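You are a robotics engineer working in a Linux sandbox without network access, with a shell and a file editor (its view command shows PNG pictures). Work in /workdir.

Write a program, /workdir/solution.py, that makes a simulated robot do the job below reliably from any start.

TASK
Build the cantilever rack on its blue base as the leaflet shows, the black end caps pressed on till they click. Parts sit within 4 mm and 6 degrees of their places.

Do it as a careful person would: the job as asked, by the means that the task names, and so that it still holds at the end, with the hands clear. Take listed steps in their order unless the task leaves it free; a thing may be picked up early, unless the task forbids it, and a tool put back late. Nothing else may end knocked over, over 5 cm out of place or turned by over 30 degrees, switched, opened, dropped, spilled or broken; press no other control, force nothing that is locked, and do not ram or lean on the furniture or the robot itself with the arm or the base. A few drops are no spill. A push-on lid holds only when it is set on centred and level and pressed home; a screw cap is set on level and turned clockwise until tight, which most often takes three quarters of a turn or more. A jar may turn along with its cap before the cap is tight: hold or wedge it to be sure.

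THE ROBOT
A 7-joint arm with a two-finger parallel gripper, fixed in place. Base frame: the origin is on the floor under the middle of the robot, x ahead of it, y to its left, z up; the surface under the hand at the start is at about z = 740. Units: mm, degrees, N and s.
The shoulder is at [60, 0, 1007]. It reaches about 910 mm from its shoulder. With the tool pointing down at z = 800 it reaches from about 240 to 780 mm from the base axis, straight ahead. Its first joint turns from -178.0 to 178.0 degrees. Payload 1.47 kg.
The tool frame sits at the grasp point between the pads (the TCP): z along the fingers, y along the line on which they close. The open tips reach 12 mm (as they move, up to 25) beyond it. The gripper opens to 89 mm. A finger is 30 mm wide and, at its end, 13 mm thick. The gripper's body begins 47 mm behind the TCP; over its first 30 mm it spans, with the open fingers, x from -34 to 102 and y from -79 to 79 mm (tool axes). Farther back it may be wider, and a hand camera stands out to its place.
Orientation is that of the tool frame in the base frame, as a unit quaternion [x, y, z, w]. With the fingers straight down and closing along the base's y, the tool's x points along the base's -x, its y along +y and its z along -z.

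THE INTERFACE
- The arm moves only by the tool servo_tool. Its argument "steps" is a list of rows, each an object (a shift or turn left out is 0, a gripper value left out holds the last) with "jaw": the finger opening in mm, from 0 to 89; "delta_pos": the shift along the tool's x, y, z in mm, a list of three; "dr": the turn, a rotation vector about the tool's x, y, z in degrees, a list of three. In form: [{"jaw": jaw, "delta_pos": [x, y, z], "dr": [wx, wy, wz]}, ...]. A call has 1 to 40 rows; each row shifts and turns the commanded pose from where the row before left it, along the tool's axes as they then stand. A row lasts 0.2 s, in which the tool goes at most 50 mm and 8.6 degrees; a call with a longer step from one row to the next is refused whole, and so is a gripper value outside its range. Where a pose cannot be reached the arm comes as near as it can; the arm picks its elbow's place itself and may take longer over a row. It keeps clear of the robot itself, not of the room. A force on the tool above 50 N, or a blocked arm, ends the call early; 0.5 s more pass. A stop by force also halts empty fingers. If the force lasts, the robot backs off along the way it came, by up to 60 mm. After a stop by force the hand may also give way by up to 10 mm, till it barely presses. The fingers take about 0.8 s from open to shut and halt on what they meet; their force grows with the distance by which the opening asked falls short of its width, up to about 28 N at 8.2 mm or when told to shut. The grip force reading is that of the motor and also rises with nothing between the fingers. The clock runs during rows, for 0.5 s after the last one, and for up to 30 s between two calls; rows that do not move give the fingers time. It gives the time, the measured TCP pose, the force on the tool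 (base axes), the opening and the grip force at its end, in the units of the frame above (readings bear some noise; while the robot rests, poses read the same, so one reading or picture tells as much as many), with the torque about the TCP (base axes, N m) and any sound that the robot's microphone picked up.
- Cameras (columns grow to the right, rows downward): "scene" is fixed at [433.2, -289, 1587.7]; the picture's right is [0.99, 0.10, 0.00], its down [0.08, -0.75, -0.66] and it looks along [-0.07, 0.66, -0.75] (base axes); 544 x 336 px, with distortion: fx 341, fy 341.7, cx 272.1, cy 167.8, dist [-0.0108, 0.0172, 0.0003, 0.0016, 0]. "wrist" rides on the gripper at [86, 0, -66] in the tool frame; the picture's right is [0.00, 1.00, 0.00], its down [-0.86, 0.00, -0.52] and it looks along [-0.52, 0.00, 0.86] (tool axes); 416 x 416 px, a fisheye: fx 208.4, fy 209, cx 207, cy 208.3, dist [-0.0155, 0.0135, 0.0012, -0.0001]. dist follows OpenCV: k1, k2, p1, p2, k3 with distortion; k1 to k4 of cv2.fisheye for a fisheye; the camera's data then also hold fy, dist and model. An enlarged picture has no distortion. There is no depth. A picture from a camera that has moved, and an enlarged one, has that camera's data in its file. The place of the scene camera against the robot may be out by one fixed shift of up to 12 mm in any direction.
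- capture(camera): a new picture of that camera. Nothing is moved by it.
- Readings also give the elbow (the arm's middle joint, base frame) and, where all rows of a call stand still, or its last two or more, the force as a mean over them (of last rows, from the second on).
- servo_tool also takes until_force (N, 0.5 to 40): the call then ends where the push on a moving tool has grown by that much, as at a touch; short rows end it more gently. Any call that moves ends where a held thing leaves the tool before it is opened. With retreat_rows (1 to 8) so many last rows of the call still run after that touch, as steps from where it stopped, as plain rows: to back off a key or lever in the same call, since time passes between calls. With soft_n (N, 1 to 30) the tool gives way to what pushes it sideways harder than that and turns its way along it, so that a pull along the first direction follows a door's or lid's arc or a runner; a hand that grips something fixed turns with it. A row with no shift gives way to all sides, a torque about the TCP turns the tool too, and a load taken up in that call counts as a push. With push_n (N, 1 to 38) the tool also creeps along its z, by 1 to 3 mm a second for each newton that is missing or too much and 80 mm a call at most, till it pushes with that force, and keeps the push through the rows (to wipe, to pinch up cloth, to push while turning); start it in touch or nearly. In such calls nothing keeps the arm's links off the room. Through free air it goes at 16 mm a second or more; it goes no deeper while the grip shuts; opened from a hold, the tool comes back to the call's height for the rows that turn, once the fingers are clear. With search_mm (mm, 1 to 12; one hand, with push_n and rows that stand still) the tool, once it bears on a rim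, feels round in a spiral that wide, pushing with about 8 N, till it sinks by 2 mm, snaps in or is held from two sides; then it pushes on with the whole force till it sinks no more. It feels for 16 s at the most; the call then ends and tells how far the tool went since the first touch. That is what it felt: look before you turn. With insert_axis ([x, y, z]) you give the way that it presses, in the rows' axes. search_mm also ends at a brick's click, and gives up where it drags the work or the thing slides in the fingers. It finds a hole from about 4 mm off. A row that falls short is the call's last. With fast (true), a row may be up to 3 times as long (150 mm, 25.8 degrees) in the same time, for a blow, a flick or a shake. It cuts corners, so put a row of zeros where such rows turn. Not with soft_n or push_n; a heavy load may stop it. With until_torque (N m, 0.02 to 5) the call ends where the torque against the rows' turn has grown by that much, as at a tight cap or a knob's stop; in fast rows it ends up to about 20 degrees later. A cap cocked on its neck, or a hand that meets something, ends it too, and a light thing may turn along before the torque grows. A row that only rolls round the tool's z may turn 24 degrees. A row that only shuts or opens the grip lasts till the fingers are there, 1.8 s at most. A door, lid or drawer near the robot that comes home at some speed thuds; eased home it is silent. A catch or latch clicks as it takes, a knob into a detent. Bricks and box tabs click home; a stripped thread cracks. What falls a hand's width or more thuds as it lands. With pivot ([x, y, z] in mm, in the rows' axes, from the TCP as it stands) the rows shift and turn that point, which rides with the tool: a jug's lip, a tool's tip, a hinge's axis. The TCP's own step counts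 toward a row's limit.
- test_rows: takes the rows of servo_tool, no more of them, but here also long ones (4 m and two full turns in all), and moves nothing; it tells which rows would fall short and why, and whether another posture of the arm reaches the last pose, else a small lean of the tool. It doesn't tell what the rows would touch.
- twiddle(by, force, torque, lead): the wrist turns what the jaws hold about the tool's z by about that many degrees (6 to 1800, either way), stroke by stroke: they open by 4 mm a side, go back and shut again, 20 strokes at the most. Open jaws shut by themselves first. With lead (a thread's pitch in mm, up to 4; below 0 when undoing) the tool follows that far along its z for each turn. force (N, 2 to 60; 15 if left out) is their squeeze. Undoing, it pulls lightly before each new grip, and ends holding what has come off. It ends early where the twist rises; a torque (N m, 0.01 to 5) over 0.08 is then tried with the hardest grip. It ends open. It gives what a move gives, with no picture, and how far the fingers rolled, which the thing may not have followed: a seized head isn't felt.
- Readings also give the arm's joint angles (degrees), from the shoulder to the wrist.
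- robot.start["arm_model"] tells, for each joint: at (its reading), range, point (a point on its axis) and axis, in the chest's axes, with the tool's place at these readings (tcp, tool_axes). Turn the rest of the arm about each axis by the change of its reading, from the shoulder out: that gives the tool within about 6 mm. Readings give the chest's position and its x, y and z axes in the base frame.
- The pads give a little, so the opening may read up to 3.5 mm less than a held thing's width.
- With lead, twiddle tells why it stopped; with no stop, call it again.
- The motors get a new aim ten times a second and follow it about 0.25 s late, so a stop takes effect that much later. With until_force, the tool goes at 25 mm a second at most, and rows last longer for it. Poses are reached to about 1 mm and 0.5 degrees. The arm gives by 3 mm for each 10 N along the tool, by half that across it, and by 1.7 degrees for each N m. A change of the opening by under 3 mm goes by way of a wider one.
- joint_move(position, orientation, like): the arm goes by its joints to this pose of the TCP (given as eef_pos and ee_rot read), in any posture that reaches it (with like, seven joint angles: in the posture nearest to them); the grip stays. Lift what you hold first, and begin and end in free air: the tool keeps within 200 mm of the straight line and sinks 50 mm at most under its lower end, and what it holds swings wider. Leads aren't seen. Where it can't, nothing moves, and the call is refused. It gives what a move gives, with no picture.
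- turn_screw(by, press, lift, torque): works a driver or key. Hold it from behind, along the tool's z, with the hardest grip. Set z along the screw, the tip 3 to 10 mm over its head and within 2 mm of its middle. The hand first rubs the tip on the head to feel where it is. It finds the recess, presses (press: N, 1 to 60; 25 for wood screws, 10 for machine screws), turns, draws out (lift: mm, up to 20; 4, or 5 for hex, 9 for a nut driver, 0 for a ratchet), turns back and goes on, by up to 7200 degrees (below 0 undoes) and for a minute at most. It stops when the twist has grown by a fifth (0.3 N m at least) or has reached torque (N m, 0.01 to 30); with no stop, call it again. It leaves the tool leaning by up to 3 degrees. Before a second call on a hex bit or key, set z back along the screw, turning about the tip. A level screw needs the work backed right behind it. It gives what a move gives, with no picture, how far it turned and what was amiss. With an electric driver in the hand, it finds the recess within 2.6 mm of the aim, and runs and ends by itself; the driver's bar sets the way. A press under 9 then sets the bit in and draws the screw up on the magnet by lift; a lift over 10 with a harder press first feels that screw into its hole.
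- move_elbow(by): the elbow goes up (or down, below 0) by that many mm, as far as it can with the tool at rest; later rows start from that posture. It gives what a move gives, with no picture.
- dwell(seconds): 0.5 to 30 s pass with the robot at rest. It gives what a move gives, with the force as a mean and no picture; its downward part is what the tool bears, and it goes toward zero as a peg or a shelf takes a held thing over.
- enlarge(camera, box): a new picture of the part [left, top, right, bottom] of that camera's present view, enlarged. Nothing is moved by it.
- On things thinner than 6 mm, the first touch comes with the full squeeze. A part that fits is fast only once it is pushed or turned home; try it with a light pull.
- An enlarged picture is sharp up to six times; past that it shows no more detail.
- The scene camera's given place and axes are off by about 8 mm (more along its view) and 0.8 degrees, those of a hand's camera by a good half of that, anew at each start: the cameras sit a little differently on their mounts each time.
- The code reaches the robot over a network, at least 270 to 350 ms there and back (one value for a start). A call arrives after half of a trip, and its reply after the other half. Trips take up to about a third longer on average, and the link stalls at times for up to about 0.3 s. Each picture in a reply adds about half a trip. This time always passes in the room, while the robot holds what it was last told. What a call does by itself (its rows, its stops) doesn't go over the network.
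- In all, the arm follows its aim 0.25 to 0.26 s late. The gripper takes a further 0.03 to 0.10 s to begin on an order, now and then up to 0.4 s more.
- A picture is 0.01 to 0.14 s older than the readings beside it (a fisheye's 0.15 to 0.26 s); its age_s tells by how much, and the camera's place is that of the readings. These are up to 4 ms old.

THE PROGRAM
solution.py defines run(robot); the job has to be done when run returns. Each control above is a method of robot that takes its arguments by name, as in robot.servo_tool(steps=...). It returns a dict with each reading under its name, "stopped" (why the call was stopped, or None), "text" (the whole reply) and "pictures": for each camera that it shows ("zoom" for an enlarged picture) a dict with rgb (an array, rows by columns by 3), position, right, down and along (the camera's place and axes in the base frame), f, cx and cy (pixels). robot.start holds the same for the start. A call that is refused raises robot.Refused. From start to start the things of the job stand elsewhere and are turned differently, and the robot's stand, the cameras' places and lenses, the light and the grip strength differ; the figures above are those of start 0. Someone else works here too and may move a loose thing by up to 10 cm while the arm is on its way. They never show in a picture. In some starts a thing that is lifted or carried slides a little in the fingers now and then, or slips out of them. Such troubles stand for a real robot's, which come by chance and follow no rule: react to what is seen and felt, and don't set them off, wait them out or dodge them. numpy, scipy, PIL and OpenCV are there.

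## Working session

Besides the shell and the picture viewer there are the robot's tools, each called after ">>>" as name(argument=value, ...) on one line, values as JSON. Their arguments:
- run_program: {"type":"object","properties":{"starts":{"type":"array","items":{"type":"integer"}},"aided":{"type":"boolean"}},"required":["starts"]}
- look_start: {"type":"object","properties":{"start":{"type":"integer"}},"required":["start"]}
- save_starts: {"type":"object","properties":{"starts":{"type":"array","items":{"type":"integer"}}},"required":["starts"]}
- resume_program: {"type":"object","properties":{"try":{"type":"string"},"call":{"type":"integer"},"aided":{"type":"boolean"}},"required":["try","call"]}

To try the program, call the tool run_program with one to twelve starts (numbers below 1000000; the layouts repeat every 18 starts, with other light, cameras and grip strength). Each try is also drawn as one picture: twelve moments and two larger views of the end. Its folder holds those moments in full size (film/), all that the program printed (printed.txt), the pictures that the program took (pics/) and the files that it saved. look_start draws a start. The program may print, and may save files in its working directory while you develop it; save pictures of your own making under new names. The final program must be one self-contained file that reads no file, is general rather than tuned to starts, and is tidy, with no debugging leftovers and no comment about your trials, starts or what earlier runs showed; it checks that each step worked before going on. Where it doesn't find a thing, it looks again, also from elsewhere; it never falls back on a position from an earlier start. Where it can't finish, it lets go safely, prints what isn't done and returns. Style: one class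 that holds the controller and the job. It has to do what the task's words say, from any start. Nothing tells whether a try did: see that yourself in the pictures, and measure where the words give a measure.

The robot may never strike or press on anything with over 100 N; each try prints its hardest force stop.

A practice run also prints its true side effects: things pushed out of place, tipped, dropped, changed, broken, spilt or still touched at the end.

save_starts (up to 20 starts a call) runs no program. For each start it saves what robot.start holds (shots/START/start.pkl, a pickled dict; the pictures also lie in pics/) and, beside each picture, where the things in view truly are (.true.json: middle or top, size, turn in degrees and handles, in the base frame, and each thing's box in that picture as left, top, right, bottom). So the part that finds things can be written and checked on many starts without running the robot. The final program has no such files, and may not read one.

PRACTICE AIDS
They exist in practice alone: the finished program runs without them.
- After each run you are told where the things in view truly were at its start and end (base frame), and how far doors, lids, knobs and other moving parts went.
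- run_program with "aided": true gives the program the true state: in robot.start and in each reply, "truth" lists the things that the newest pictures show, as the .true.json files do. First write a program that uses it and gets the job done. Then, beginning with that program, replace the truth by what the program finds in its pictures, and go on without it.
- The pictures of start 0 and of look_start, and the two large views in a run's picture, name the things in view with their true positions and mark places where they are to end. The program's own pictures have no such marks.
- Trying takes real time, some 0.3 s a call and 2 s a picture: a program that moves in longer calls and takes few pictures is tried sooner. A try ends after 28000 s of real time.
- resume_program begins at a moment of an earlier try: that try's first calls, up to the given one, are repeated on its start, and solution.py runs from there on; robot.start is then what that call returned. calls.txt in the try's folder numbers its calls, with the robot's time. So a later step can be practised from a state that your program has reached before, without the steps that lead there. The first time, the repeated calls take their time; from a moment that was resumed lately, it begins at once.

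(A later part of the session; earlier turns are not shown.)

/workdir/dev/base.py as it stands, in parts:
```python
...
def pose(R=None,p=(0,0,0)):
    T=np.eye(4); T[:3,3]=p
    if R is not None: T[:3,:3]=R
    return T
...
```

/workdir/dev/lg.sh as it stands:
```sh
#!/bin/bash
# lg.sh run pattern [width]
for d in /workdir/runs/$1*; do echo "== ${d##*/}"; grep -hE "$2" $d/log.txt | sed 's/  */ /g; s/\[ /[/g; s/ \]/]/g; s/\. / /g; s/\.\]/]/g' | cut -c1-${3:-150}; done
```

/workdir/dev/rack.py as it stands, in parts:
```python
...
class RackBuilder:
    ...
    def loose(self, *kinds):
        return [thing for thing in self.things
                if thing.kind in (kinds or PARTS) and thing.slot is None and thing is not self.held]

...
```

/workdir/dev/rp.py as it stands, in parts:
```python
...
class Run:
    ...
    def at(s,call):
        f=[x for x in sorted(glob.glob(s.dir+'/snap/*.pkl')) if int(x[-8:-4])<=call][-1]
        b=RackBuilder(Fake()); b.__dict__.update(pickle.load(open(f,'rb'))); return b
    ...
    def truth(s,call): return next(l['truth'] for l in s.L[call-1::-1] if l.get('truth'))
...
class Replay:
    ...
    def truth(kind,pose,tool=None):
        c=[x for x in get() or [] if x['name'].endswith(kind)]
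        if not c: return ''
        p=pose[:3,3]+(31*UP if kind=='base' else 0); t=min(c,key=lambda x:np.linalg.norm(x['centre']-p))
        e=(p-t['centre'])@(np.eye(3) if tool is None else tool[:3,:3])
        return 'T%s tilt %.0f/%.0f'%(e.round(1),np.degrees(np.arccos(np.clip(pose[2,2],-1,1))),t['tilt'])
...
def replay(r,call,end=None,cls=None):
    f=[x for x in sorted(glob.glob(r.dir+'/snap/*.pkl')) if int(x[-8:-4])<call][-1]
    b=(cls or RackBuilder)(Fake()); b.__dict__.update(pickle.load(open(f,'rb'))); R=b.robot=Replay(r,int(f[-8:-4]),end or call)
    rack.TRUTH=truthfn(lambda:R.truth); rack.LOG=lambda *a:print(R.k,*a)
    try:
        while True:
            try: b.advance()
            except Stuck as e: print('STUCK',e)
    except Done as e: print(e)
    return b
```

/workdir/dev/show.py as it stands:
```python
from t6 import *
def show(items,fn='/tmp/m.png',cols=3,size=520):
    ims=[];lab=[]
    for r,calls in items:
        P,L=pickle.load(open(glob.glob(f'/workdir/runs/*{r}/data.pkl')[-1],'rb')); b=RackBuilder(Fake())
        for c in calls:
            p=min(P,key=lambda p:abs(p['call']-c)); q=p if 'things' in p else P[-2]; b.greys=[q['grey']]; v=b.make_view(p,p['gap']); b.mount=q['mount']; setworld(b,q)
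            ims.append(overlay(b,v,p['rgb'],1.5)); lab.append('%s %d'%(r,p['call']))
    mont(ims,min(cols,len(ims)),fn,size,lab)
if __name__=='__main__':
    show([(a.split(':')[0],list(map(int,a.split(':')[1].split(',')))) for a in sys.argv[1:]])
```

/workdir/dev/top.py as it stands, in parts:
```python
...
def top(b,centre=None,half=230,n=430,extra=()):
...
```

View /tmp/m.png

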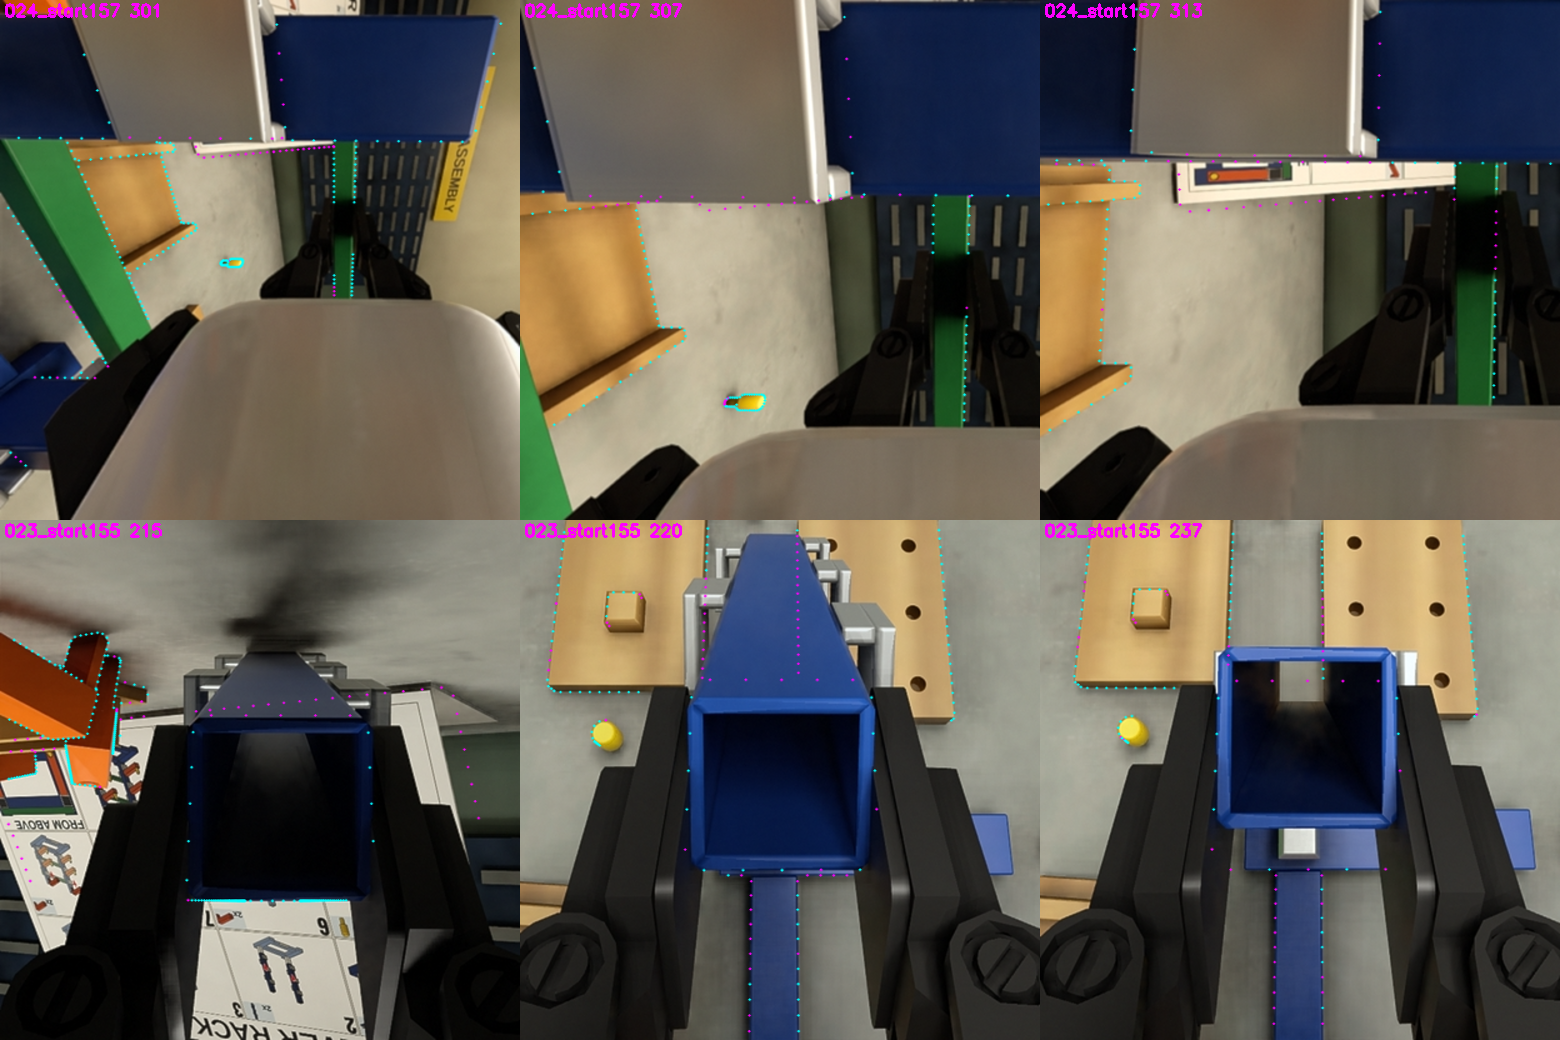

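```bash
cd /workdir/dev; cat src/d_vision.py
```

```text
# ---------------------------------------------------------------- pictures

def table_colour(rgb, guess, tolerance):
    """The colour of the grey table in this picture: that of the pixels with nearly the tint of the guess."""
    pixels = cv2.blur(rgb, (3, 3))[::3, ::3].reshape(-1, 3)
    light = pixels / guess
    alike = (np.ptp(light, axis=1) < tolerance * light.mean(1)) & (light.mean(1) > 0.6)
    return np.median(pixels[alike], axis=0) if alike.mean() > 0.06 else guess


def colour_labels(rgb, grey):
    """The colour of each pixel. Hues are taken in linear light, where glare doesn't change them."""
    smooth = cv2.GaussianBlur(rgb.astype(np.float32), (0, 0), 0.6)
    light = smooth / grey.astype(np.float32)
    hue = (cv2.cvtColor(light ** 2.2, cv2.COLOR_RGB2HSV)[..., 0] + 20) % 360 - 20
    value, chroma = light.max(2), np.ptp(light, axis=2)
    pure = chroma / (value + 1e-6)
    bluish = cv2.GaussianBlur(light[..., 2] - light[..., 1], (0, 0), 1.2) > 0.025 * value + 0.003
    label = np.full(hue.shape, OTHER, np.uint8)
    label[pure < 0.16] = GREY
    dark = ((value < 0.45) & (chroma < 0.07)) | ((value < 0.85) & (pure < 0.16) & bluish)
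    label[dark | ((cv2.morphologyEx(np.uint8(dark), cv2.MORPH_CLOSE, np.ones((3, 3))) > 0) & (value < 0.7))] = BLACK
    label[(hue > 222) & (hue < 250) & (pure > 0.24) & (chroma > 0.055)] = BLUE
    label[(hue > 90) & (hue < 150) & (pure > 0.22) & (chroma > 0.04)] = GREEN
    warm = (hue < 68) & (pure > 0.16) & (chroma > 0.1)
    label[warm] = WOOD
    label[warm & (hue > 45 - 18 * pure) & ((pure > 0.36) | (hue > 56)) & (value > 0.4)] = YELLOW
    label[warm & (pure > 0.3) & (hue < np.where(smooth[..., 0] > 247, 26, 4.5 + 12.5 * value))] = ORANGE
    return label


def project(view, eye, points):
    """The pixels at which a camera with the pose eye shows these points, and their depths."""
    local = (points - eye[:3, 3]) @ eye[:3, :3]
    depth = np.maximum(local[..., 2], 1.0)
    return local[..., :2] / depth[..., None] * view.f + view.centre, depth


def labels_at(label, pixels):
    index = np.rint(pixels).astype(int)
    x, y = index[..., 0], index[..., 1]
    inside = (x >= 0) & (y >= 0) & (x < label.shape[1]) & (y < label.shape[0])
    return np.where(inside, label.ravel()[np.where(inside, y * label.shape[1] + x, 0)], HIDDEN)


def spread_over(view, eye, image, corner, pitch, size):
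    """What a picture shows at each point of a grid (x, y, z); zero where the point is out of sight."""
    lens = np.array([[view.f, 0, view.centre[0]], [0, view.f, view.centre[1]], [0, 0, 1]])
    grid = lens @ (inverse(eye) @ frame(np.diag(pitch), corner))[:3]
    flat = grid[2, 0] * np.arange(size[0])[:, None] + grid[2, 1] * np.arange(size[1])
    layers = np.zeros((size[2], size[0], size[1], *image.shape[2:]), np.float32)
    for k, layer in enumerate(layers):
        plane = np.c_[grid[:, 1], grid[:, 0], grid[:, 3] + k * grid[:, 2]]
        cv2.warpPerspective(image, plane, (size[1], size[0]), layer, cv2.INTER_LINEAR | cv2.WARP_INVERSE_MAP)
        if flat.min() + plane[2, 2] < 20:
            layer[flat + plane[2, 2] < 20] = 0
    return np.moveaxis(layers, 0, 2)


def outline_mask(view, eye, boxes, grow):
    """The pixels that these boxes cover when they are grown by so many mm."""
    mask = np.zeros(view.label.shape, np.uint8)
    pixels, depth = project(view, eye, moved(boxes, CORNERS * (1 + grow / halves(boxes))[:, None]))
    for corners in pixels[depth.min(1) > 5]:
        cv2.fillConvexPoly(mask, cv2.convexHull(np.rint(corners).astype(np.int32)), 1)
    return mask > 0


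def votes_for(colour):
    """How strongly a pixel with each label speaks for or against a thing of this colour."""
    votes = np.full(CLAIMED + 1, -0.15)
    votes[[GREY, OTHER, PRINT, WOOD, BLACK, HIDDEN, CLAIMED]] = -1, -0.7, -1, -0.5, -0.4, 0, 0
    votes[colour] = 0.3 if colour == GREY else 1
    if colour == GREY:
        votes[[BLUE, BLACK, OTHER, WOOD]] = -1, 0, 0, -0.2
    return votes


VOTES = np.array([votes_for(colour) for colour in range(PRINT + 1)])
TABLE_VOTES = np.array([1, 0.5, 1, 1, 0, -1, 0, -1.5, 0, 0, 0])
TAPS = np.arange(-10, 11)
LAGS = TAPS[:, None] - TAPS[4:-4]
SLOPE = (LAGS * np.exp(-LAGS ** 2 / 4.5) / 4.3).astype(np.float32)
STEP = (-np.sign(LAGS) * (np.abs(LAGS) <= 4) / 4).astype(np.float32)


def find_edges(view, pixels, pace, colour, sense):
    """Search across edges, six paces either way, for where a colour ends (sense 1), begins (-1) or is shaded (0).

    Gives how many paces off each edge lies, whether there is one, and whether another part covers the spot.
    """
    grid = (pixels[:, None] + pace[:, None] * TAPS[:, None]).astype(np.float32)
    tone = np.swapaxes(cv2.remap(view.tone, grid, None, cv2.INTER_LINEAR), 1, 2)
    slope = tone @ SLOPE
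    slope = np.linalg.norm(slope - 0.6 * slope.mean(1, keepdims=True), axis=1)
    labels = cv2.remap(view.label, grid, None, cv2.INTER_NEAREST)
    within = labels == colour[:, None]
    covered = ((labels >= BLUE) & (labels <= YELLOW) & ~within)[:, 5:11].mean(1) > 0.6
    change = np.where(sense[:, None] == 0, 1, np.clip(within @ STEP * sense[:, None], 0, 1))
    rows = np.arange(len(pixels))
    best = (slope * (0.05 + change) * np.exp(-(TAPS[4:-4] / 9) ** 2)).argmax(1).clip(1, 11)
    for _ in range(2):
        best = (best + slope[rows[:, None], best[:, None] + (-1, 0, 1)].argmax(1) - 1).clip(1, 11)
    a, b, c = (slope[rows, best + k] for k in (-1, 0, 1))
    found = (b >= np.maximum(a, c)) & (change[rows, best] > 0.2) & ((sense != 0) | (b > 0.025 * tone.mean((1, 2))))
    return best - 6 + np.clip((a - c) / np.minimum(2 * (a - 2 * b + c), -1e-9), -1, 1), found, covered


def match_edges(form, eye, view, reach, others):
    """Look for the outline of a shape within reach of where it should be.

    The camera's pose eye and the other things (boxes, colours) are given in the shape's frame. For each
    visible point of the outline this gives its place, its outward direction, how far out the picture shows
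    it, whether it does, the size of a pixel there, and a weight that is lower where no colour changes.
    A black thing merges with its shadow, so the creases round its top count as outline too.
    """
    origin = eye[:3, 3]
    facing = np.einsum('nkj,nj->nk', form.sides, origin - form.edge)
    crease = (facing.min(1) > 0) & (np.abs(form.sides[:, :, 2]).max(1) > 0.99) & (form.colours[0] == BLACK)
    on = np.flatnonzero((facing[:, 0] * facing[:, 1] < 0) | crease)
    out = unit(np.cross(form.tangent[on], form.edge[on] - origin))
    out *= np.sign(np.einsum('nj,nkj->n', out, form.sides[on]))[:, None]
    owner = form.edge_piece[on]
    points = form.edge[on] + out * form.rounding[owner, None]
    pixels, depth = project(view, eye, points)
    keep = (depth > 20) & (pixels > 6).all(1) & (pixels < np.array(view.label.shape[::-1]) - 7).all(1)
    points, out, owner, pixels, crease = points[keep], out[keep], owner[keep], pixels[keep], crease[on][keep]
    if len(points) == 0:
        return points, out, np.zeros(0), np.zeros(0, bool), np.zeros(0), np.zeros(0)
    across = project(view, eye, points + out)[0] - pixels
    grain = 1 / np.linalg.norm(across, axis=1)
    boxes, colours = np.concatenate([form.boxes, others[0]]), np.concatenate([form.colours, others[1]])
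    aside = out * np.maximum(0.8, 1.3 * grain)[:, None]
    hits = ray_hits(origin, np.vstack([points - aside, points + aside]), boxes).reshape(2, len(points), -1)
    hits[:, np.arange(len(points)), owner] = np.inf
    nearest = hits.min(2) - np.linalg.norm(points - origin, axis=1)
    own, beyond = colours[owner], np.where(np.isfinite(nearest[1]), colours[hits[1].argmin(1)], GREY)
    sense = np.where(own == GREY, -1 * (beyond == BLUE), (beyond != own) & ~crease)
    keep = (nearest[0] > -2.5) & (nearest[1] > np.where(sense == 0, 4, -6)) & ((sense != 0) | (reach <= 4))
    if not keep.any():
        return points[keep], out[keep], np.zeros(0), np.zeros(0, bool), np.zeros(0), np.zeros(0)
    pace = np.maximum(reach / 6, grain[keep] / 2)
    offset, found, covered = find_edges(view, pixels[keep], across[keep] * pace[:, None],
                                        np.where(own == GREY, beyond, own)[keep], sense[keep])
    weight = np.where((sense == 0) & ~crease, 0.4, 1)[keep] * np.where(covered, 0.1, 1)
    return points[keep], out[keep], offset * pace, found, grain[keep], weight


def match_faces(form, eye, view, label, others):
    """The visible area of a shape, the part of it that has the right colour, and the sum of its votes."""
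    origin = eye[:3, 3]
    area = form.area * np.einsum('nj,nj->n', form.normal, unit(origin - form.face))
    seen = labels_at(label, project(view, eye, form.face)[0])
    on = np.flatnonzero((area > 0) & (seen != HIDDEN))
    if len(on) == 0:
        return np.zeros(3)
    hits = ray_hits(origin, form.face[on], np.concatenate([form.boxes, others[0]]))
    hits[np.arange(len(on)), form.face_piece[on]] = np.inf
    on = on[hits.min(1) > np.linalg.norm(form.face[on] - origin, axis=1) - 1.5]
    colour = form.colours[form.face_piece[on]]
    painted = colour != GREY
    return np.array([painted, painted & (seen[on] == colour), VOTES[colour, seen[on]]]) @ area[on]


def edge_maps(view):
    """How clearly a picture shows a level edge at each pixel, and how clearly an upright one."""
    light, maps = np.log(view.tone + 0.02), []
    for axis, way in enumerate((1, -1)):
        smooth = cv2.GaussianBlur(light, (0, 0), **dict(zip(('sigmaX', 'sigmaY'), (2.5, 0.8)[::way])))
        slope = np.linalg.norm(np.gradient(smooth, axis=axis), axis=2)
        ridge = np.maximum(slope - cv2.blur(slope, (1, 11)[::way]), 0)
        maps.append(ridge / (cv2.dilate(ridge, np.ones((11, 1)[::way], np.uint8)) + 0.02))
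    return maps


def unhidden(form, origins, points):
    """Whether each of these points of a shape can be seen from each origin (origins by points)."""
    pace, free = 1 / (np.float32(origins[:, None] - points) + 1e-6), True
    for bounds in form.boxes:
        middle, half = np.float32(bounds[:3, 3] - points) * pace, np.float32(halves(bounds) - 1.6) * np.abs(pace)
        enter = np.maximum.reduce(np.moveaxis(middle - half, 2, 0).copy())
        leave = np.minimum.reduce(np.moveaxis(middle + half, 2, 0).copy())
        free = free & ((enter > leave) | (enter < 0))
    return free


def grip_merits(form, view, poses, maps, tolerance):
    """How well a picture bears out each of many poses of a held part in the camera's frame.

    The maps tell of level and upright edges, of the part's colour, and of what the hand leaves in sight.
    Creases count as well as the outline, and level edges count double, since they show how the part has slid.
    """
    origins = inverse(poses)[:, :3, 3]

    def pixels(points):
        return np.float32(project(view, np.eye(4), moved(poses, points))[0])

    def sample(image, where):
        return cv2.remap(image, where, None, cv2.INTER_LINEAR)

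    def mean(weights, values):
        return (weights * values).sum(1) / (weights.sum(1) + weights[0].sum() + 20) * 2

    level = np.abs(form.tangent @ poses[0, 0, :3]) > 0.7
    on = np.flatnonzero(level | (np.arange(len(level)) % 3 == 0))
    sides, points = form.sides[on], form.edge[on] - form.blunt * form.sides[on].sum(1)
    facing = np.einsum('mkj,nj->knm', sides, origins) > np.einsum('mkj,mj->km', sides, points)[:, None]
    shown = (facing[0] ^ facing[1]) | (facing[0] & ((sides[:, 0] * sides[:, 1]).sum(1) < 0.5))
    where = pixels(points)
    length = np.minimum(np.linalg.norm(pixels(points + form.tangent[on]) - where, axis=2) * 100 / view.f, 1.5)
    window = np.ones((2 * int(tolerance * view.f / 100) + 1,) * 2, np.uint8)
    found = np.where(level[on], *(sample(cv2.dilate(image, window), where) for image in maps[:2]))
    merit = mean(shown * unhidden(form, origins, points) * sample(maps[3], where) * length * (3 + 3 * level[on]),
                 found - 0.25)
    on = np.flatnonzero(form.colours[form.face_piece] != GREY)[::len(form.face) // 300 + 1]
    rays, where = origins[:, None] - form.face[on], pixels(form.face[on])
    square = np.maximum(np.einsum('mj,nmj->nm', form.normal[on], unit(rays)), 0)
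    area = square * form.area[on] * unhidden(form, origins, form.face[on]) * 1e4 / (rays ** 2).sum(2)
    votes = sample(maps[2], where)
    return merit + 0.4 * mean(area * sample(maps[3], where), votes * np.where(votes < 0, np.minimum(2.5 * square, 1), 1))


def edge_rows(points, out):
    """How far each outline point moves outward for a step (shift, rotation vector) of its frame."""
    return np.c_[out, np.radians(np.cross(points, out))]


def firmness(spreads, about=np.eye(4)):
    """Rows that hold a pose to where it is, within these spreads of shift and turn in the frame about."""
    axes = about[:3, :3].T
    rows = np.r_[edge_rows(np.tile(about[:3, 3], (3, 1)), axes), np.c_[np.zeros((3, 3)), axes]]
    return rows / np.array(spreads, float)[:, None]


def robust_step(rows, offsets, weights, scales, holds, drift):
    """The step that best explains the offsets, paying little heed to those far beyond their scales.

    Outlines may show a little too wide or too narrow all round, so that is solved for as well.
    """
    rows, holds, drift = np.c_[rows, np.ones(len(rows))], block_diag(holds, 1 / 0.3), np.r_[drift, 0]
    step = np.zeros(rows.shape[1])
    for widen in (2.0, 1.4, 1.0, 1.0):
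        trust = weights / (1 + ((offsets - rows @ step) / (widen * scales)) ** 2)
        step = np.linalg.solve(rows.T @ (rows * trust[:, None]) + holds.T @ holds,
                               rows.T @ (offsets * trust) - holds.T @ holds @ drift)
    LASTD[0] = step[-1]
    return step[:-1]


# The frame of each part's main piece with z along its axis, the leans of that axis that are searched, and
# the turns that leave the main piece in the same space.
ROLLS = [turn(x=flip) @ turn(z=roll) for flip in (0, 180) for roll in (0, 90, 180, 270)]
SPINES = {'upright': (np.eye(4), (0, 80, 85, 90), ROLLS),
          'tie': (shift(z=13) @ turn(y=90), (0, 70, 78, 84, 90), ROLLS),
          'arm': (shift(z=13) @ turn(x=90), (0, 45, 60, 74, 82, 90), ROLLS),
          'pin': (shift(z=8), (0, 90), ROLLS[::4]),
          'cap': (shift(z=1), (0,), ROLLS[::4] + [roll @ turn(x=90) for roll in ROLLS[:4]])}
CELL = 6.0
DEBUG = lambda *a: None
LOG = print
TRUTH = SHOW = lambda *a: ""
LASTD = [0]
FLAT = firmness((30, 30, 0.3, 0.1, 0.1, 15))


def leeway(kind, pose):
    """How firmly a first guess at a pose is held. A cap's outline tells little of its lean or its height."""
    if kind not in PARTS:
        return FLAT
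    lean = {'cap': 0.2, 'pin': 4}.get(kind, 15)
    grounded = kind == 'cap' and abs(moved(pose, SHAPES[kind].vertices)[:, 2].min() - TABLE_Z) < 0.01
    return firmness((10, 10, 0.25 if grounded else 10, lean, lean, 15), frame(pose[:3, :3].T))
```

```bash
cd /workdir/dev; sed -n 1,150p src/g_see.py; cat t22.py
```

```text
    # ------------------------------------------------------------ seeing

    def add(self, kind, pose):
        self.things.append(Record(kind=kind, pose=pose, slot=None, tries=0, judged=False, stays=False, unsure=False))
        return self.things[-1]

    def all_of(self, kind):
        return [thing for thing in self.things if thing.kind == kind]

    def scenery(self, *without):
        """The boxes of all known things but these, and their colours."""
        things = [thing for thing in self.things if thing not in without]
        return (np.concatenate([np.zeros((0, 4, 4))] + [t.pose @ SHAPES[t.kind].boxes for t in things]),
                np.concatenate([np.zeros(0, int)] + [SHAPES[t.kind].colours for t in things]))

    def make_view(self, picture, gap):
        axes = np.array([picture['right'], picture['down'], picture['along']]).T
        tool = frame(Rotation.from_matrix(axes).as_matrix(), picture['position']) @ inverse(CAMERA)
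        rgb = picture['rgb']
        if not self.greys:
            self.greys.append(table_colour(rgb[:len(rgb) * 3 // 5], np.array([150, 147, 137]), 0.2))
        grey = table_colour(rgb, np.median(self.greys, axis=0), 0.07) if picture['f'] > 130 else self.greys[0]
        self.greys.append(grey)
        return Record(
            tool=tool, f=picture['f'], centre=np.array([picture['cx'], picture['cy']]),
            tone=((rgb / grey) ** 1.6).astype(np.float32), label=colour_labels(rgb, grey),
            hand=tool @ np.concatenate([fingers(gap), HAND[[0, 2]]]))

    def best_views(self, views, points, count):
        """The views that show the most of these points, and the most sharply."""
        merits = []
        for view in views:
            eye = view.tool @ self.mount
            pixels, depth = project(view, eye, points)
            shown = (labels_at(view.label, pixels) != HIDDEN) & np.isinf(ray_hits(eye[:3, 3], points, view.hand)).all(1)
            merits.append(shown.mean() * np.sqrt(view.f / depth.mean()))
        return [views[k] for k in np.argsort(merits)[::-1][:count] if merits[k] > 0]

    def sights(self, views, kind, pose, *without, count=6):
        """The best views of a thing, each with its camera's pose and the other boxes that lie in line with it."""
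        boxes, colours = self.scenery(*without)
        result = []
        for view in self.best_views(views, moved(pose, SHAPES[kind].inside[:12]), count):
            eye = view.tool @ self.mount
            every = np.concatenate([boxes, view.hand])
            line = eye[:3, 3] + np.linspace(0.1, 1.2, 12)[:, None] * (pose[:3, 3] - eye[:3, 3])
            near = box_distance(line, every).min(0) < SHAPES[kind].reach + 45
            result.append((view, eye, every[near], np.r_[colours, [BLACK] * len(view.hand)][near]))
        return result

    @staticmethod
    def edge_evidence(kind, pose, sights, reach):
        """Rows for the thing's pose and the camera's mount, offsets, weights, scales, and the share that fits."""
        local = inverse(pose)
        table, fitting, total = [np.zeros((0, 15))], 0, 0
        for view, eye, boxes, colours in sights:
            eye = local @ eye
            points, out, offset, found, grain, clear = match_edges(SHAPES[kind], eye, view, reach, (local @ boxes, colours))
            fitting += clear @ (found & (np.abs(offset) < 0.5 + 0.7 * grain))
            total += clear.sum()
            points, out, offset, grain, clear = (array[found] for array in (points, out, offset, grain, clear))
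            seen = (points - eye[:3, 3]) @ eye[:3, :3]
            weight = clear ** 2 * min(1, 25 / max(len(points), 1)) / ((0.4 * grain) ** 2 + (0.001 * seen[:, 2]) ** 2 + 0.02)
            table.append(np.c_[edge_rows(points, out), -edge_rows(seen, out @ eye[:3, :3]), offset, weight,
                               np.maximum(reach / 5, 0.15 + 0.4 * grain)])
        return np.vstack(table), fitting / (total + 5)

    def fit(self, kind, pose, sights, reaches, holds):
        """The pose nearby at which the thing's outline meets the edges in the pictures, and how well it does."""
        start, share = pose, 0
        for reach in reaches:
            table, share = self.edge_evidence(kind, pose, sights, reach)
            pose = stepped(pose, robust_step(table[:, :6], *table[:, 12:].T, holds, difference(start, pose)))
        return pose, share

    @staticmethod
    def coverage(kind, pose, sights, labels=None):
        """For each view: the thing's visible area, the part with its colour, and the sum of its votes."""
        local = inverse(pose)
        return np.array([match_faces(SHAPES[kind], local @ eye, view, labels[view] if labels else view.label,
                                     (local @ boxes, colours))
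                         for view, eye, boxes, colours in sights]).reshape(-1, 3)

    def calibrate(self, pose, views, reaches):
        """Fit the camera's place on the hand together with the base's pose, and give that pose."""
        holds = block_diag(FLAT, firmness((5, 5, 9, 0.5, 0.5, 0.5)))
        for reach in reaches:
            sights = self.sights(views, 'base', pose, *self.all_of('base'), count=12)
            table = self.edge_evidence('base', pose, sights, reach)[0]
            drift = np.r_[difference(levelled(pose), pose), difference(CAMERA, self.mount)]
            step = robust_step(table[:, :12], *table[:, 12:].T, holds, drift)
            self.mount, pose = stepped(self.mount, step[6:]), stepped(pose, step[:6])
        return pose

    def unclaimed(self, views, colour, *without):
        """Each view's labels without the hand and the leaflet, and without what known things of this colour explain."""
        boxes, colours = self.scenery(*without)
        labels = {}
        for view in views:
            eye = view.tool @ self.mount
            label = labels[view] = view.label.copy()
            known = boxes if colour == BLACK else boxes[colours == colour]
            label[(label == colour) & outline_mask(view, eye, known, 2.5)] = CLAIMED
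            for leaflet in self.all_of('leaflet'):
                label[outline_mask(view, eye, leaflet.pose @ LEAFLET_TILES, 2.5)] = CLAIMED
            label[outline_mask(view, eye, view.hand, 2)] = HIDDEN
        return labels

    def likelihood(self, views, labels, votes, corner, pitch, size):
        """The mean vote of the views at each point of a grid."""
        table = np.float32(np.c_[votes, np.arange(CLAIMED + 1) != HIDDEN])
        total = np.zeros((*size, 2), np.float32)
        for view in views:
            total += spread_over(view, view.tool @ self.mount, table[labels[view]], corner, pitch, size)
        return total[..., 0] / np.maximum(total[..., 1], 2)

    def over_table(self, heights):
        """The corner, pitch and size of the grid that lies at these evenly spaced heights over the table's cells."""
        return (self.table.cells[0, 0] + heights[0] * UP, (CELL, CELL, heights[-1] - heights[len(heights) - 2]),
                (*self.table.within.shape, len(heights)))

    def sweep(self, volume, samples, weights, headings):
        """The few poses flat on the table at which weighted samples meet the most in a volume over its cells."""
        padded = np.pad(np.moveaxis(volume, 2, 0), ((0, 0), (60, 60), (60, 60))).astype(np.float32)
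        rows, columns = self.table.within.shape
        scores = np.zeros((len(headings), rows, columns), np.float32)
        for score, heading in zip(scores, headings):
            for (i, j, k), weight in zip(np.rint(moved(turn(z=heading), samples) / CELL).astype(int), weights):
                score += np.float32(weight) * padded[k, 60 + i:60 + i + rows, 60 + j:60 + j + columns]
        scores *= self.table.within
        poses = []
        while len(poses) < 3 and scores.max() > 0:
            k, i, j = np.unravel_index(scores.argmax(), scores.shape)
            poses.append(shift(*self.table.cells[i, j]) @ turn(z=headings[k]))
            scores[np.abs(headings - headings[k]) < 20, max(i - 3, 0):i + 4, max(j - 3, 0):j + 4] = 0
        return poses

    def find_leaflet(self, views):
        """The leaflet stands where all views agree on its print."""
        total = squares = count = 0
        for view in views:
            light = np.log(view.tone.mean(2) + 0.05)
            ink = cv2.GaussianBlur(light, (0, 0), view.f / 130) - cv2.GaussianBlur(light, (0, 0), view.f / 40)
            ink = np.tanh(12 * ink) * (cv2.blur(np.float32(view.label == GREY), (9, 9)) > 0.3)
            ink[outline_mask(view, view.tool @ self.mount, view.hand, 6)] = 0
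            seen = spread_over(view, view.tool @ self.mount, ink, *self.over_table(CELL * np.arange(46)))
            total, squares, count = total + seen, squares + seen ** 2, count + (seen != 0)
        face = SHAPES['leaflet'].face[SHAPES['leaflet'].normal[:, 2] > 0.5]
        face = moved(LEAFLET_LEAN, face[face[:, 1] > 25])
        headings = np.arange(-60, 60, 1.5) + azimuth(self.table.top[:3, 3]) - 90
from rp import *
C=pickle.load(open('/tmp/gcases.pkl','rb'))
def one(c):
    b=RackBuilder(Fake()); b.greys=list(c['greys']); b.mount=c['mount']
    for k,p in c['things']: b.add(k,p)
    v=b.make_view(c['pic'],c['pic']['gap']); b.tool=v.tool; b.held=b.add(c['kind'],v.tool@c['grip']); b.grip=c['grip']; b.firm_grip=c['firm']; b.photograph=lambda *a:v
    out=[]; rack.LOG=lambda *a:out.append(a); rack.TRUTH=truthfn(lambda:c['truth']); _,sl=b.measure_grip()
    t=min([x for x in c['truth'] if x['name'].endswith(c['kind'])] or [dict(centre=b.held.pose[:3,3])],key=lambda x:np.linalg.norm(x['centre']-b.held.pose[:3,3])); e=np.linalg.norm(t['centre']-b.held.pose[:3,3])
    if (3.5<e<60) or b.held.unsure or (sl and np.linalg.norm(out[-1][3])>8): print(c['run'][-3:],c['call'],'UNSURE'*int(b.held.unsure),*out[-1][1:],flush=True)
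from multiprocessing import Pool
with Pool(2) as p: p.map(one,C)
print(len(C))
```

```bash
cd /workdir/dev; export OMP_NUM_THREADS=1 OPENBLAS_NUM_THREADS=1; grep -l gcases *.py; ls -la /tmp/gcases.pkl; cat t21.py; cat devrun.py | head -60; grep -n "50\b.*N\|force" ../runs/023_start155/calls.txt | grep -i -E "stop|above" | grep -v "changed by" | head
```

```text
t21.py
t22.py
-rw-r--r-- 1 agent agent 71708489 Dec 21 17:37 /tmp/gcases.pkl
# collect the inputs of every measure_grip call from pictures' recorded state
from rp import *
import re
cases=[]
for name in ('021_start149','021_start150','021_start152','021_start153'):
    r=Run(name); n=0
    class B(RackBuilder):
        def photograph(s,*a,**k):
            v=super().photograph(*a,**k)
            if s.held and sys._getframe(1).f_code.co_name=='measure_grip':
                p=next(p for p in r.P if p['call']==s.robot.k)
                cases.append(dict(run=name,call=s.robot.k,kind=s.held.kind,firm=s.firm_grip,grip=s.grip,mount=s.mount,pic=p,greys=s.greys[-12:],things=[(t.kind,t.pose) for t in s.things if t is not s.held],truth=s.robot.truth))
            return v
    calls=[int(l.split()[0]) for l in open(r.dir+'/log.txt') if ' grip ' in l and ' pin ' not in l]
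    for c in calls:
        if any(x['run']==name and x['call']==c for x in cases): continue
        so=sys.stdout; sys.stdout=open('/dev/null','w'); replay(r,c,c,B); sys.stdout=so
    got={x['call'] for x in cases if x['run']==name}; print(name,len(calls),len(got&set(calls)),flush=True)
pickle.dump(list({(c['run'],c['call']):c for c in cases}.values()),open('/tmp/gcases.pkl','wb'))
"""Helpers for development runs."""
import sys,os,re,pickle,time,traceback
import rack
from rack import *
from spy import *
np.set_printoptions(suppress=True,precision=1,linewidth=200)
def start_no(): return int(re.search(r'start(\d+)',os.getcwd()).group(1))
def snap(s,b):
    os.makedirs('snap',exist_ok=True)
    d={k:v for k,v in b.__dict__.items() if k not in ('robot','views') and not callable(v)}; d['reading']={k:v for k,v in b.reading.items() if k not in ('pictures','truth')}
    pickle.dump(d,open('snap/%04d.pkl'%(len(s.log)+s.first),'wb'))
def restore(b,run,call):
    b.__dict__.update(pickle.load(open('/workdir/runs/%s/snap/%04d.pkl'%(run,call),'rb')))
class TimeUp(Exception): pass
def setup(robot,limit=2400):
    LOGF=open('log.txt','w')
    s=Spy(robot); s.first=0; b=s.b=RackBuilder(s)
    adv=b.advance
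    def advance(*a):
        snap(s,b)
        if time.time()-s.t0>limit: raise TimeUp
        return adv(*a)
    b.advance=advance
    def log(*a): print('%d %ds'%(len(s.log),time.time()-s.t0),*[np.array(x) if isinstance(x,list) and x and isinstance(x[0],float) else x for x in a],file=LOGF,flush=True)
    def truth(kind,pose,tool=None):
        c=[x for x in s.truth or [] if x['name'].endswith(kind)]
        if not c: return ''
        p=pose[:3,3]+(31*UP if kind=='base' else 0); t=min(c,key=lambda x:np.linalg.norm(x['centre']-p))
        if np.linalg.norm(t['centre']-p)>60: return 'T?'
        e=(p-t['centre'])@(np.eye(3) if tool is None else tool[:3,:3])
        return 'T%s tilt %.0f/%.0f'%(e.round(1),np.degrees(np.arccos(np.clip(pose[2,2],-1,1))),t['tilt'])+('' if tool is None else ' G%s'%((t['centre']-tool[:3,3])@tool[:3,:3]).round(0))
    def show(m):
        if m: log('plan',m.site.slot and m.site.slot.kind or m.site.thing and m.site.thing.kind or 'down',round(m.cost,1),m.site.pose[:3,3].round(),m.grasp[:3,3].round(),m.grasp[:3,2],m.joints.round(),'ASKEW'*bool(m.site.askew))
    rack.TRUTH=truth; rack.SHOW=show; rack.LOG=s.note=log; return s,b
def quick(b):
    g=45+(start_no()-45)%18; th=pickle.load(open(f'/workdir/dev/gt/{g}.pkl','rb'))[0]; b.table=pickle.load(open(f'/workdir/dev/gt/table{g}.pkl','rb'))
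    for k,p in th: b.add(k,levelled(p)@shift(z=9.5) if k=='cap' else p)
    b.glide(shift(z=max(1120-b.tool[2,3],10))@b.tool); b.reserved=np.zeros((0,4,4))
    base=b.all_of('base')[0]; V=[]
    for roll in (0,90,-90,0): V+=b.look(base.pose[:3,3],150,V,distances=(380,460),rolls=(roll,))
    base.pose=b.calibrate(base.pose,V,(12,10,8,6,4,3,2,2)); base.slot=b.steps[0][0]; base.slot.part=base
    rack.LOG('mount',difference(CAMERA,b.mount))
```

```bash
cd /workdir/dev; export OMP_NUM_THREADS=1 OPENBLAS_NUM_THREADS=1; cat > /tmp/a.py <<'E'
from rp import *
r=Run('023_start155')
for k,l in enumerate(r.L):
    s=str(l.get('stopped'))
    if s!='None' and 'changed by' not in s and 'snap' not in s or np.linalg.norm(l.get('force',[0]))>15: print(k+1,l['call'],l.get('eef_pos'),l.get('force'),s[:150])
print(r.L[1059].keys()); 
for k in range(1056,1064):
    l=r.L[k]; print(k+1,l['call'],l.get('eef_pos'),l.get('joint angles'),l.get('force'),l.get('heard'),l.get('stopped'))
E
PYTHONPATH=. python3 /tmp/a.py; sed -i "s/for name in ('021_start149'.*/for name in sys.argv[2:]:/; s#open('/tmp/gcases.pkl','wb')#open(sys.argv[1],'wb')#; s/if ' grip ' in l and ' pin ' not in l\]/if ' grip ' in l and ' pin ' not in l and ' cap ' not in l]/" t21.py; sed -i "s/b.__dict__.update(pickle.load(open(f,'rb'))); R=/b.__dict__.update(pickle.load(open(f,'rb'))); R=/" rp.py; git -C /workdir status 2>/dev/null | head -3
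```

```text
Traceback (most recent call last):
  File "/tmp/a.py", line 1, in <module>
    from rp import *
  File "/workdir/dev/rp.py", line 1, in <module>
    from dv import *
  File "/workdir/dev/dv.py", line 2, in <module>
    from rack import *
  File "/workdir/dev/rack.py", line 13, in <module>
    import cv2
ModuleNotFoundError: No module named 'cv2'
```

```bash
cd /workdir/dev; export OMP_NUM_THREADS=1 OPENBLAS_NUM_THREADS=1; cp /tmp/a.py a.py; python3 a.py; (python3 t21.py /tmp/g1.pkl 023_start155 023_start167 023_start151 > /tmp/o1 2>&1 & python3 t21.py /tmp/g2.pkl 024_start157 023_start168 024_start145 >/tmp/o2 2>&1; wait); tail -4 /tmp/o1 /tmp/o2
```

```text
226 joint_move [512.5, -149.4, 1130.4] [0.7, 3.0, -2.2] the force on the tool passed its limit at 50 N (the readings are from after the stop); the commanded pose is now the measured one
774 servo_tool [296.4, -179.7, 861.2] [-18.9, 0.8, 8.3] None
dict_keys(['stopped', 'text', 'time', 'eef_pos', 'ee_rot', 'force', 'moment', 'finger_gap', 'gripper_force', 'joint angles', 'elbow', 'chest position', 'chest axes', 'heard', 'stops so far', 'call', 'args', 'truth'])
1057 servo_tool [428.2, 102.3, 843.6] [12.5, -3.4, -1.7, 143.1, 16.0, 43.6, 65.4] [0.2, 0.2, -0.6] None None
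1058 dwell [428.2, 102.3, 843.6] [12.5, -3.4, -1.7, 143.1, 16.0, 43.6, 65.4] [0.1, -1.2, -0.9] None None
1059 enlarge None None None None None
1060 joint_move [340.4, -156.3, 1143.8] [-22.4, -16.4, -1.2, 103.1, -6.8, 107.3, -24.7] [0.4, 0.6, -0.8] thud None
1061 joint_move [320.3, -179.1, 1005.2] [-28.9, -20.2, 0.1, 129.3, -7.5, 84.3, -27.3] [1.4, 0.1, -0.3] None None
1062 dwell [320.3, -179.0, 1005.2] [-28.9, -20.1, 0.1, 129.3, -7.5, 84.3, -27.3] [-1.3, 0.0, -0.7] None None
1063 enlarge None None None None None
1064 servo_tool [359.8, -179.3, 1004.2] [-27.8, -13.5, 1.2, 123.4, -6.3, 83.4, -25.3] [-0.2, -0.4, -0.7] None Nonetail: option used in invalid context -- 4
```

```bash
cd /workdir/dev; export OMP_NUM_THREADS=1 OPENBLAS_NUM_THREADS=1; cat /tmp/o1 /tmp/o2 | tail -8; ./lg.sh 023_start155 "search|stock|errand|plan cap|plan down" 130 | tail -22; python3 show.py 023_start155:1049,1052,1059
```

```text
023_start155 47 47
023_start167 100 100
023_start151 35 35
024_start157 43 43
023_start168 28 28
024_start145 38 38
442 433s search [524.6 -429.7 748.5] ['arm']
442 434s errand pin [524.7 -429.5 748]
461 456s search [493.6 -431.9 748.2] ['arm']
461 456s errand pin [498.6 -432.6 747.5]
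511 513s search [498.6 -432.6 747.5] ['arm']
511 513s errand pin [498.9 -432.9 747.1]
531 535s search [408.8 -432.5 748] ['arm']
531 535s errand pin [423.3 -436.2 748.5]
596 599s plan down 16.1 [390 204 840] [61 -0 13] [-1 0 0] [33 -9 0 139 -0 51 -58] 
646 668s plan down 13.0 [390 204 748] [-0 21 13] [0 -1 0] [31 6 0 148 -0 25 60] 
696 717s search [520.1 -166 749.6] ['arm']
746 763s plan down 9.5 [408 150 750] [-0 15 20] [0 -0.5 -0.9] [17 7 -0 145 27 32 60] 
906 930s plan down 10.3 [408 150 750] [-0 16 20] [0 -0.5 -0.9] [17 7 -0 145 28 32 -121] 
931 958s search [408.1 150.2 750.3] []
1081 1105s search [422.1 179.7 781.3] []
1081 1106s errand arm [395.3 -132.2 754.9]
1123 1158s search [406.8 149.4 763.1] []
1136 1170s plan down 5.8 [408 150 789] [0 -5 -9] [-0 0.7 0.7] [46 16 0 135 -49 61 -31] 
1226 1254s plan cap 3.5 [375 -669 750] [2 0 28] [-0.3 0 -1] [-63 57 -0 66 -8 43 27] 
1243 1268s plan cap 0.5 [400 -360 1005] [2 -0 28] [-0.3 -0 -1] [-51 14 -0 88 9 90 -143] 
1254 1279s plan cap 4.0 [311 -728 750] [2 0 28] [-0.3 0 -1] [-73 69 -0 44 9 54 -32] 
1268 1291s plan cap 0.5 [399 -180 1005] [2 -0 27] [-0.3 0 -1] [-36 -12 -0 118 12 82 -128] 
```

View /tmp/m.png

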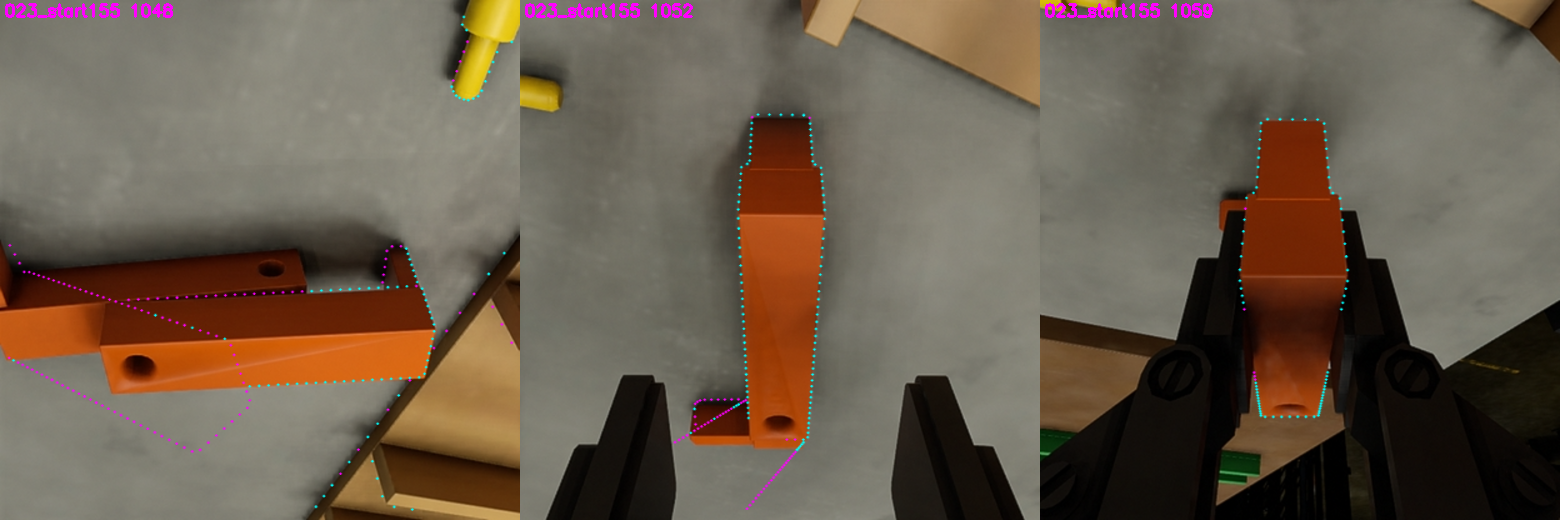

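```bash
cd /workdir/dev; export OMP_NUM_THREADS=1 OPENBLAS_NUM_THREADS=1; ./lg.sh 023_start155 "search|stock|errand" 100 | head -24; cat > a.py <<'E'
from rp import *
from top import top
r=Run('023_start155'); I=[]
for c in (137,290,442,746,931,1043):
    b=r.at(c); print(c,[t.pose[:3,3].round().tolist() for t in b.loose('arm')])
    print('   T',[x['centre'] for x in r.truth(c) if 'arm' in x['name'] and x['centre'][2]<790])
    if c in (137,442,931):
        import io,contextlib
        with contextlib.redirect_stdout(io.StringIO()): I.append(top(b,np.array([420,-60,0]),280,480))
cv2.imwrite('/tmp/m.png',np.hstack(I)[...,::-1])
E
python3 a.py
```

```text
== 023_start155
109 102s stock [] [('cap', array([311., -728., 750]), ''), ('cap', array([375., -669., 750]), '')]
158 164s search [660.6 -377.1 765.2] []
167 170s search [610.4 -389.6 747.6] []
167 171s errand upright [685.1 -443.4 762.5]
201 198s search [610.4 -389.9 747.6] []
297 309s search [511.9 -149.6 1130.5] ['arm']
407 392s search [546 -102 760] ['arm']
416 401s search [474 -204 753] ['arm']
425 409s search [564 102 996] ['arm']
425 409s stock ['arm'] [('cap', array([311., -728., 750]), ''), ('cap', array([375., -669., 750]), '
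425 410s errand pin [524.6 -429.7 748.5]
442 433s search [524.6 -429.7 748.5] ['arm']
442 434s errand pin [524.7 -429.5 748]
461 456s search [493.6 -431.9 748.2] ['arm']
461 456s errand pin [498.6 -432.6 747.5]
511 513s search [498.6 -432.6 747.5] ['arm']
511 513s errand pin [498.9 -432.9 747.1]
531 535s search [408.8 -432.5 748] ['arm']
531 535s errand pin [423.3 -436.2 748.5]
696 717s search [520.1 -166 749.6] ['arm']
931 958s search [408.1 150.2 750.3] []
1081 1105s search [422.1 179.7 781.3] []
1081 1106s errand arm [395.3 -132.2 754.9]
137 [[356.0, 96.0, 751.0], [470.0, 51.0, 770.0], [281.0, -87.0, 759.0], [217.0, -136.0, 750.0], [515.0, -90.0, 771.0], [498.0, -138.0, 760.0]]
   T [[498.0, -138.0, 760.0], [217.0, -136.0, 750.0], [281.0, -87.0, 759.0], [470.0, 51.0, 770.0], [356.0, 96.0, 750.0], [516.0, -90.0, 771.0]]
290 [[356.0, 96.0, 751.0], [470.0, 51.0, 770.0], [281.0, -87.0, 759.0], [217.0, -136.0, 750.0], [515.0, -90.0, 771.0], [498.0, -138.0, 760.0]]
   T [[506.0, -167.0, 750.0], [217.0, -136.0, 750.0], [281.0, -87.0, 759.0], [470.0, 51.0, 770.0], [356.0, 96.0, 750.0], [531.0, -140.0, 760.0]]
442 [[356.0, 96.0, 751.0], [470.0, 51.0, 770.0], [281.0, -87.0, 759.0], [217.0, -136.0, 750.0], [520.0, -166.0, 750.0]]
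   T [[506.0, -167.0, 750.0], [217.0, -136.0, 750.0], [281.0, -87.0, 759.0], [470.0, 51.0, 770.0], [356.0, 96.0, 750.0], [531.0, -140.0, 760.0]]
746 [[281.0, -87.0, 759.0], [217.0, -136.0, 750.0], [515.0, -172.0, 749.0]]
   T [[506.0, -167.0, 750.0], [217.0, -136.0, 750.0], [281.0, -87.0, 759.0], [531.0, -140.0, 760.0]]
931 [[281.0, -87.0, 759.0], [420.0, 121.0, 759.0], [422.0, 180.0, 781.0]]
   T [[419.0, 159.0, 750.0], [280.0, -86.0, 759.0], [421.0, 122.0, 760.0]]
1043 [[420.0, 121.0, 759.0], [422.0, 180.0, 781.0]]
   T [[419.0, 159.0, 750.0], [421.0, 122.0, 760.0]]
```

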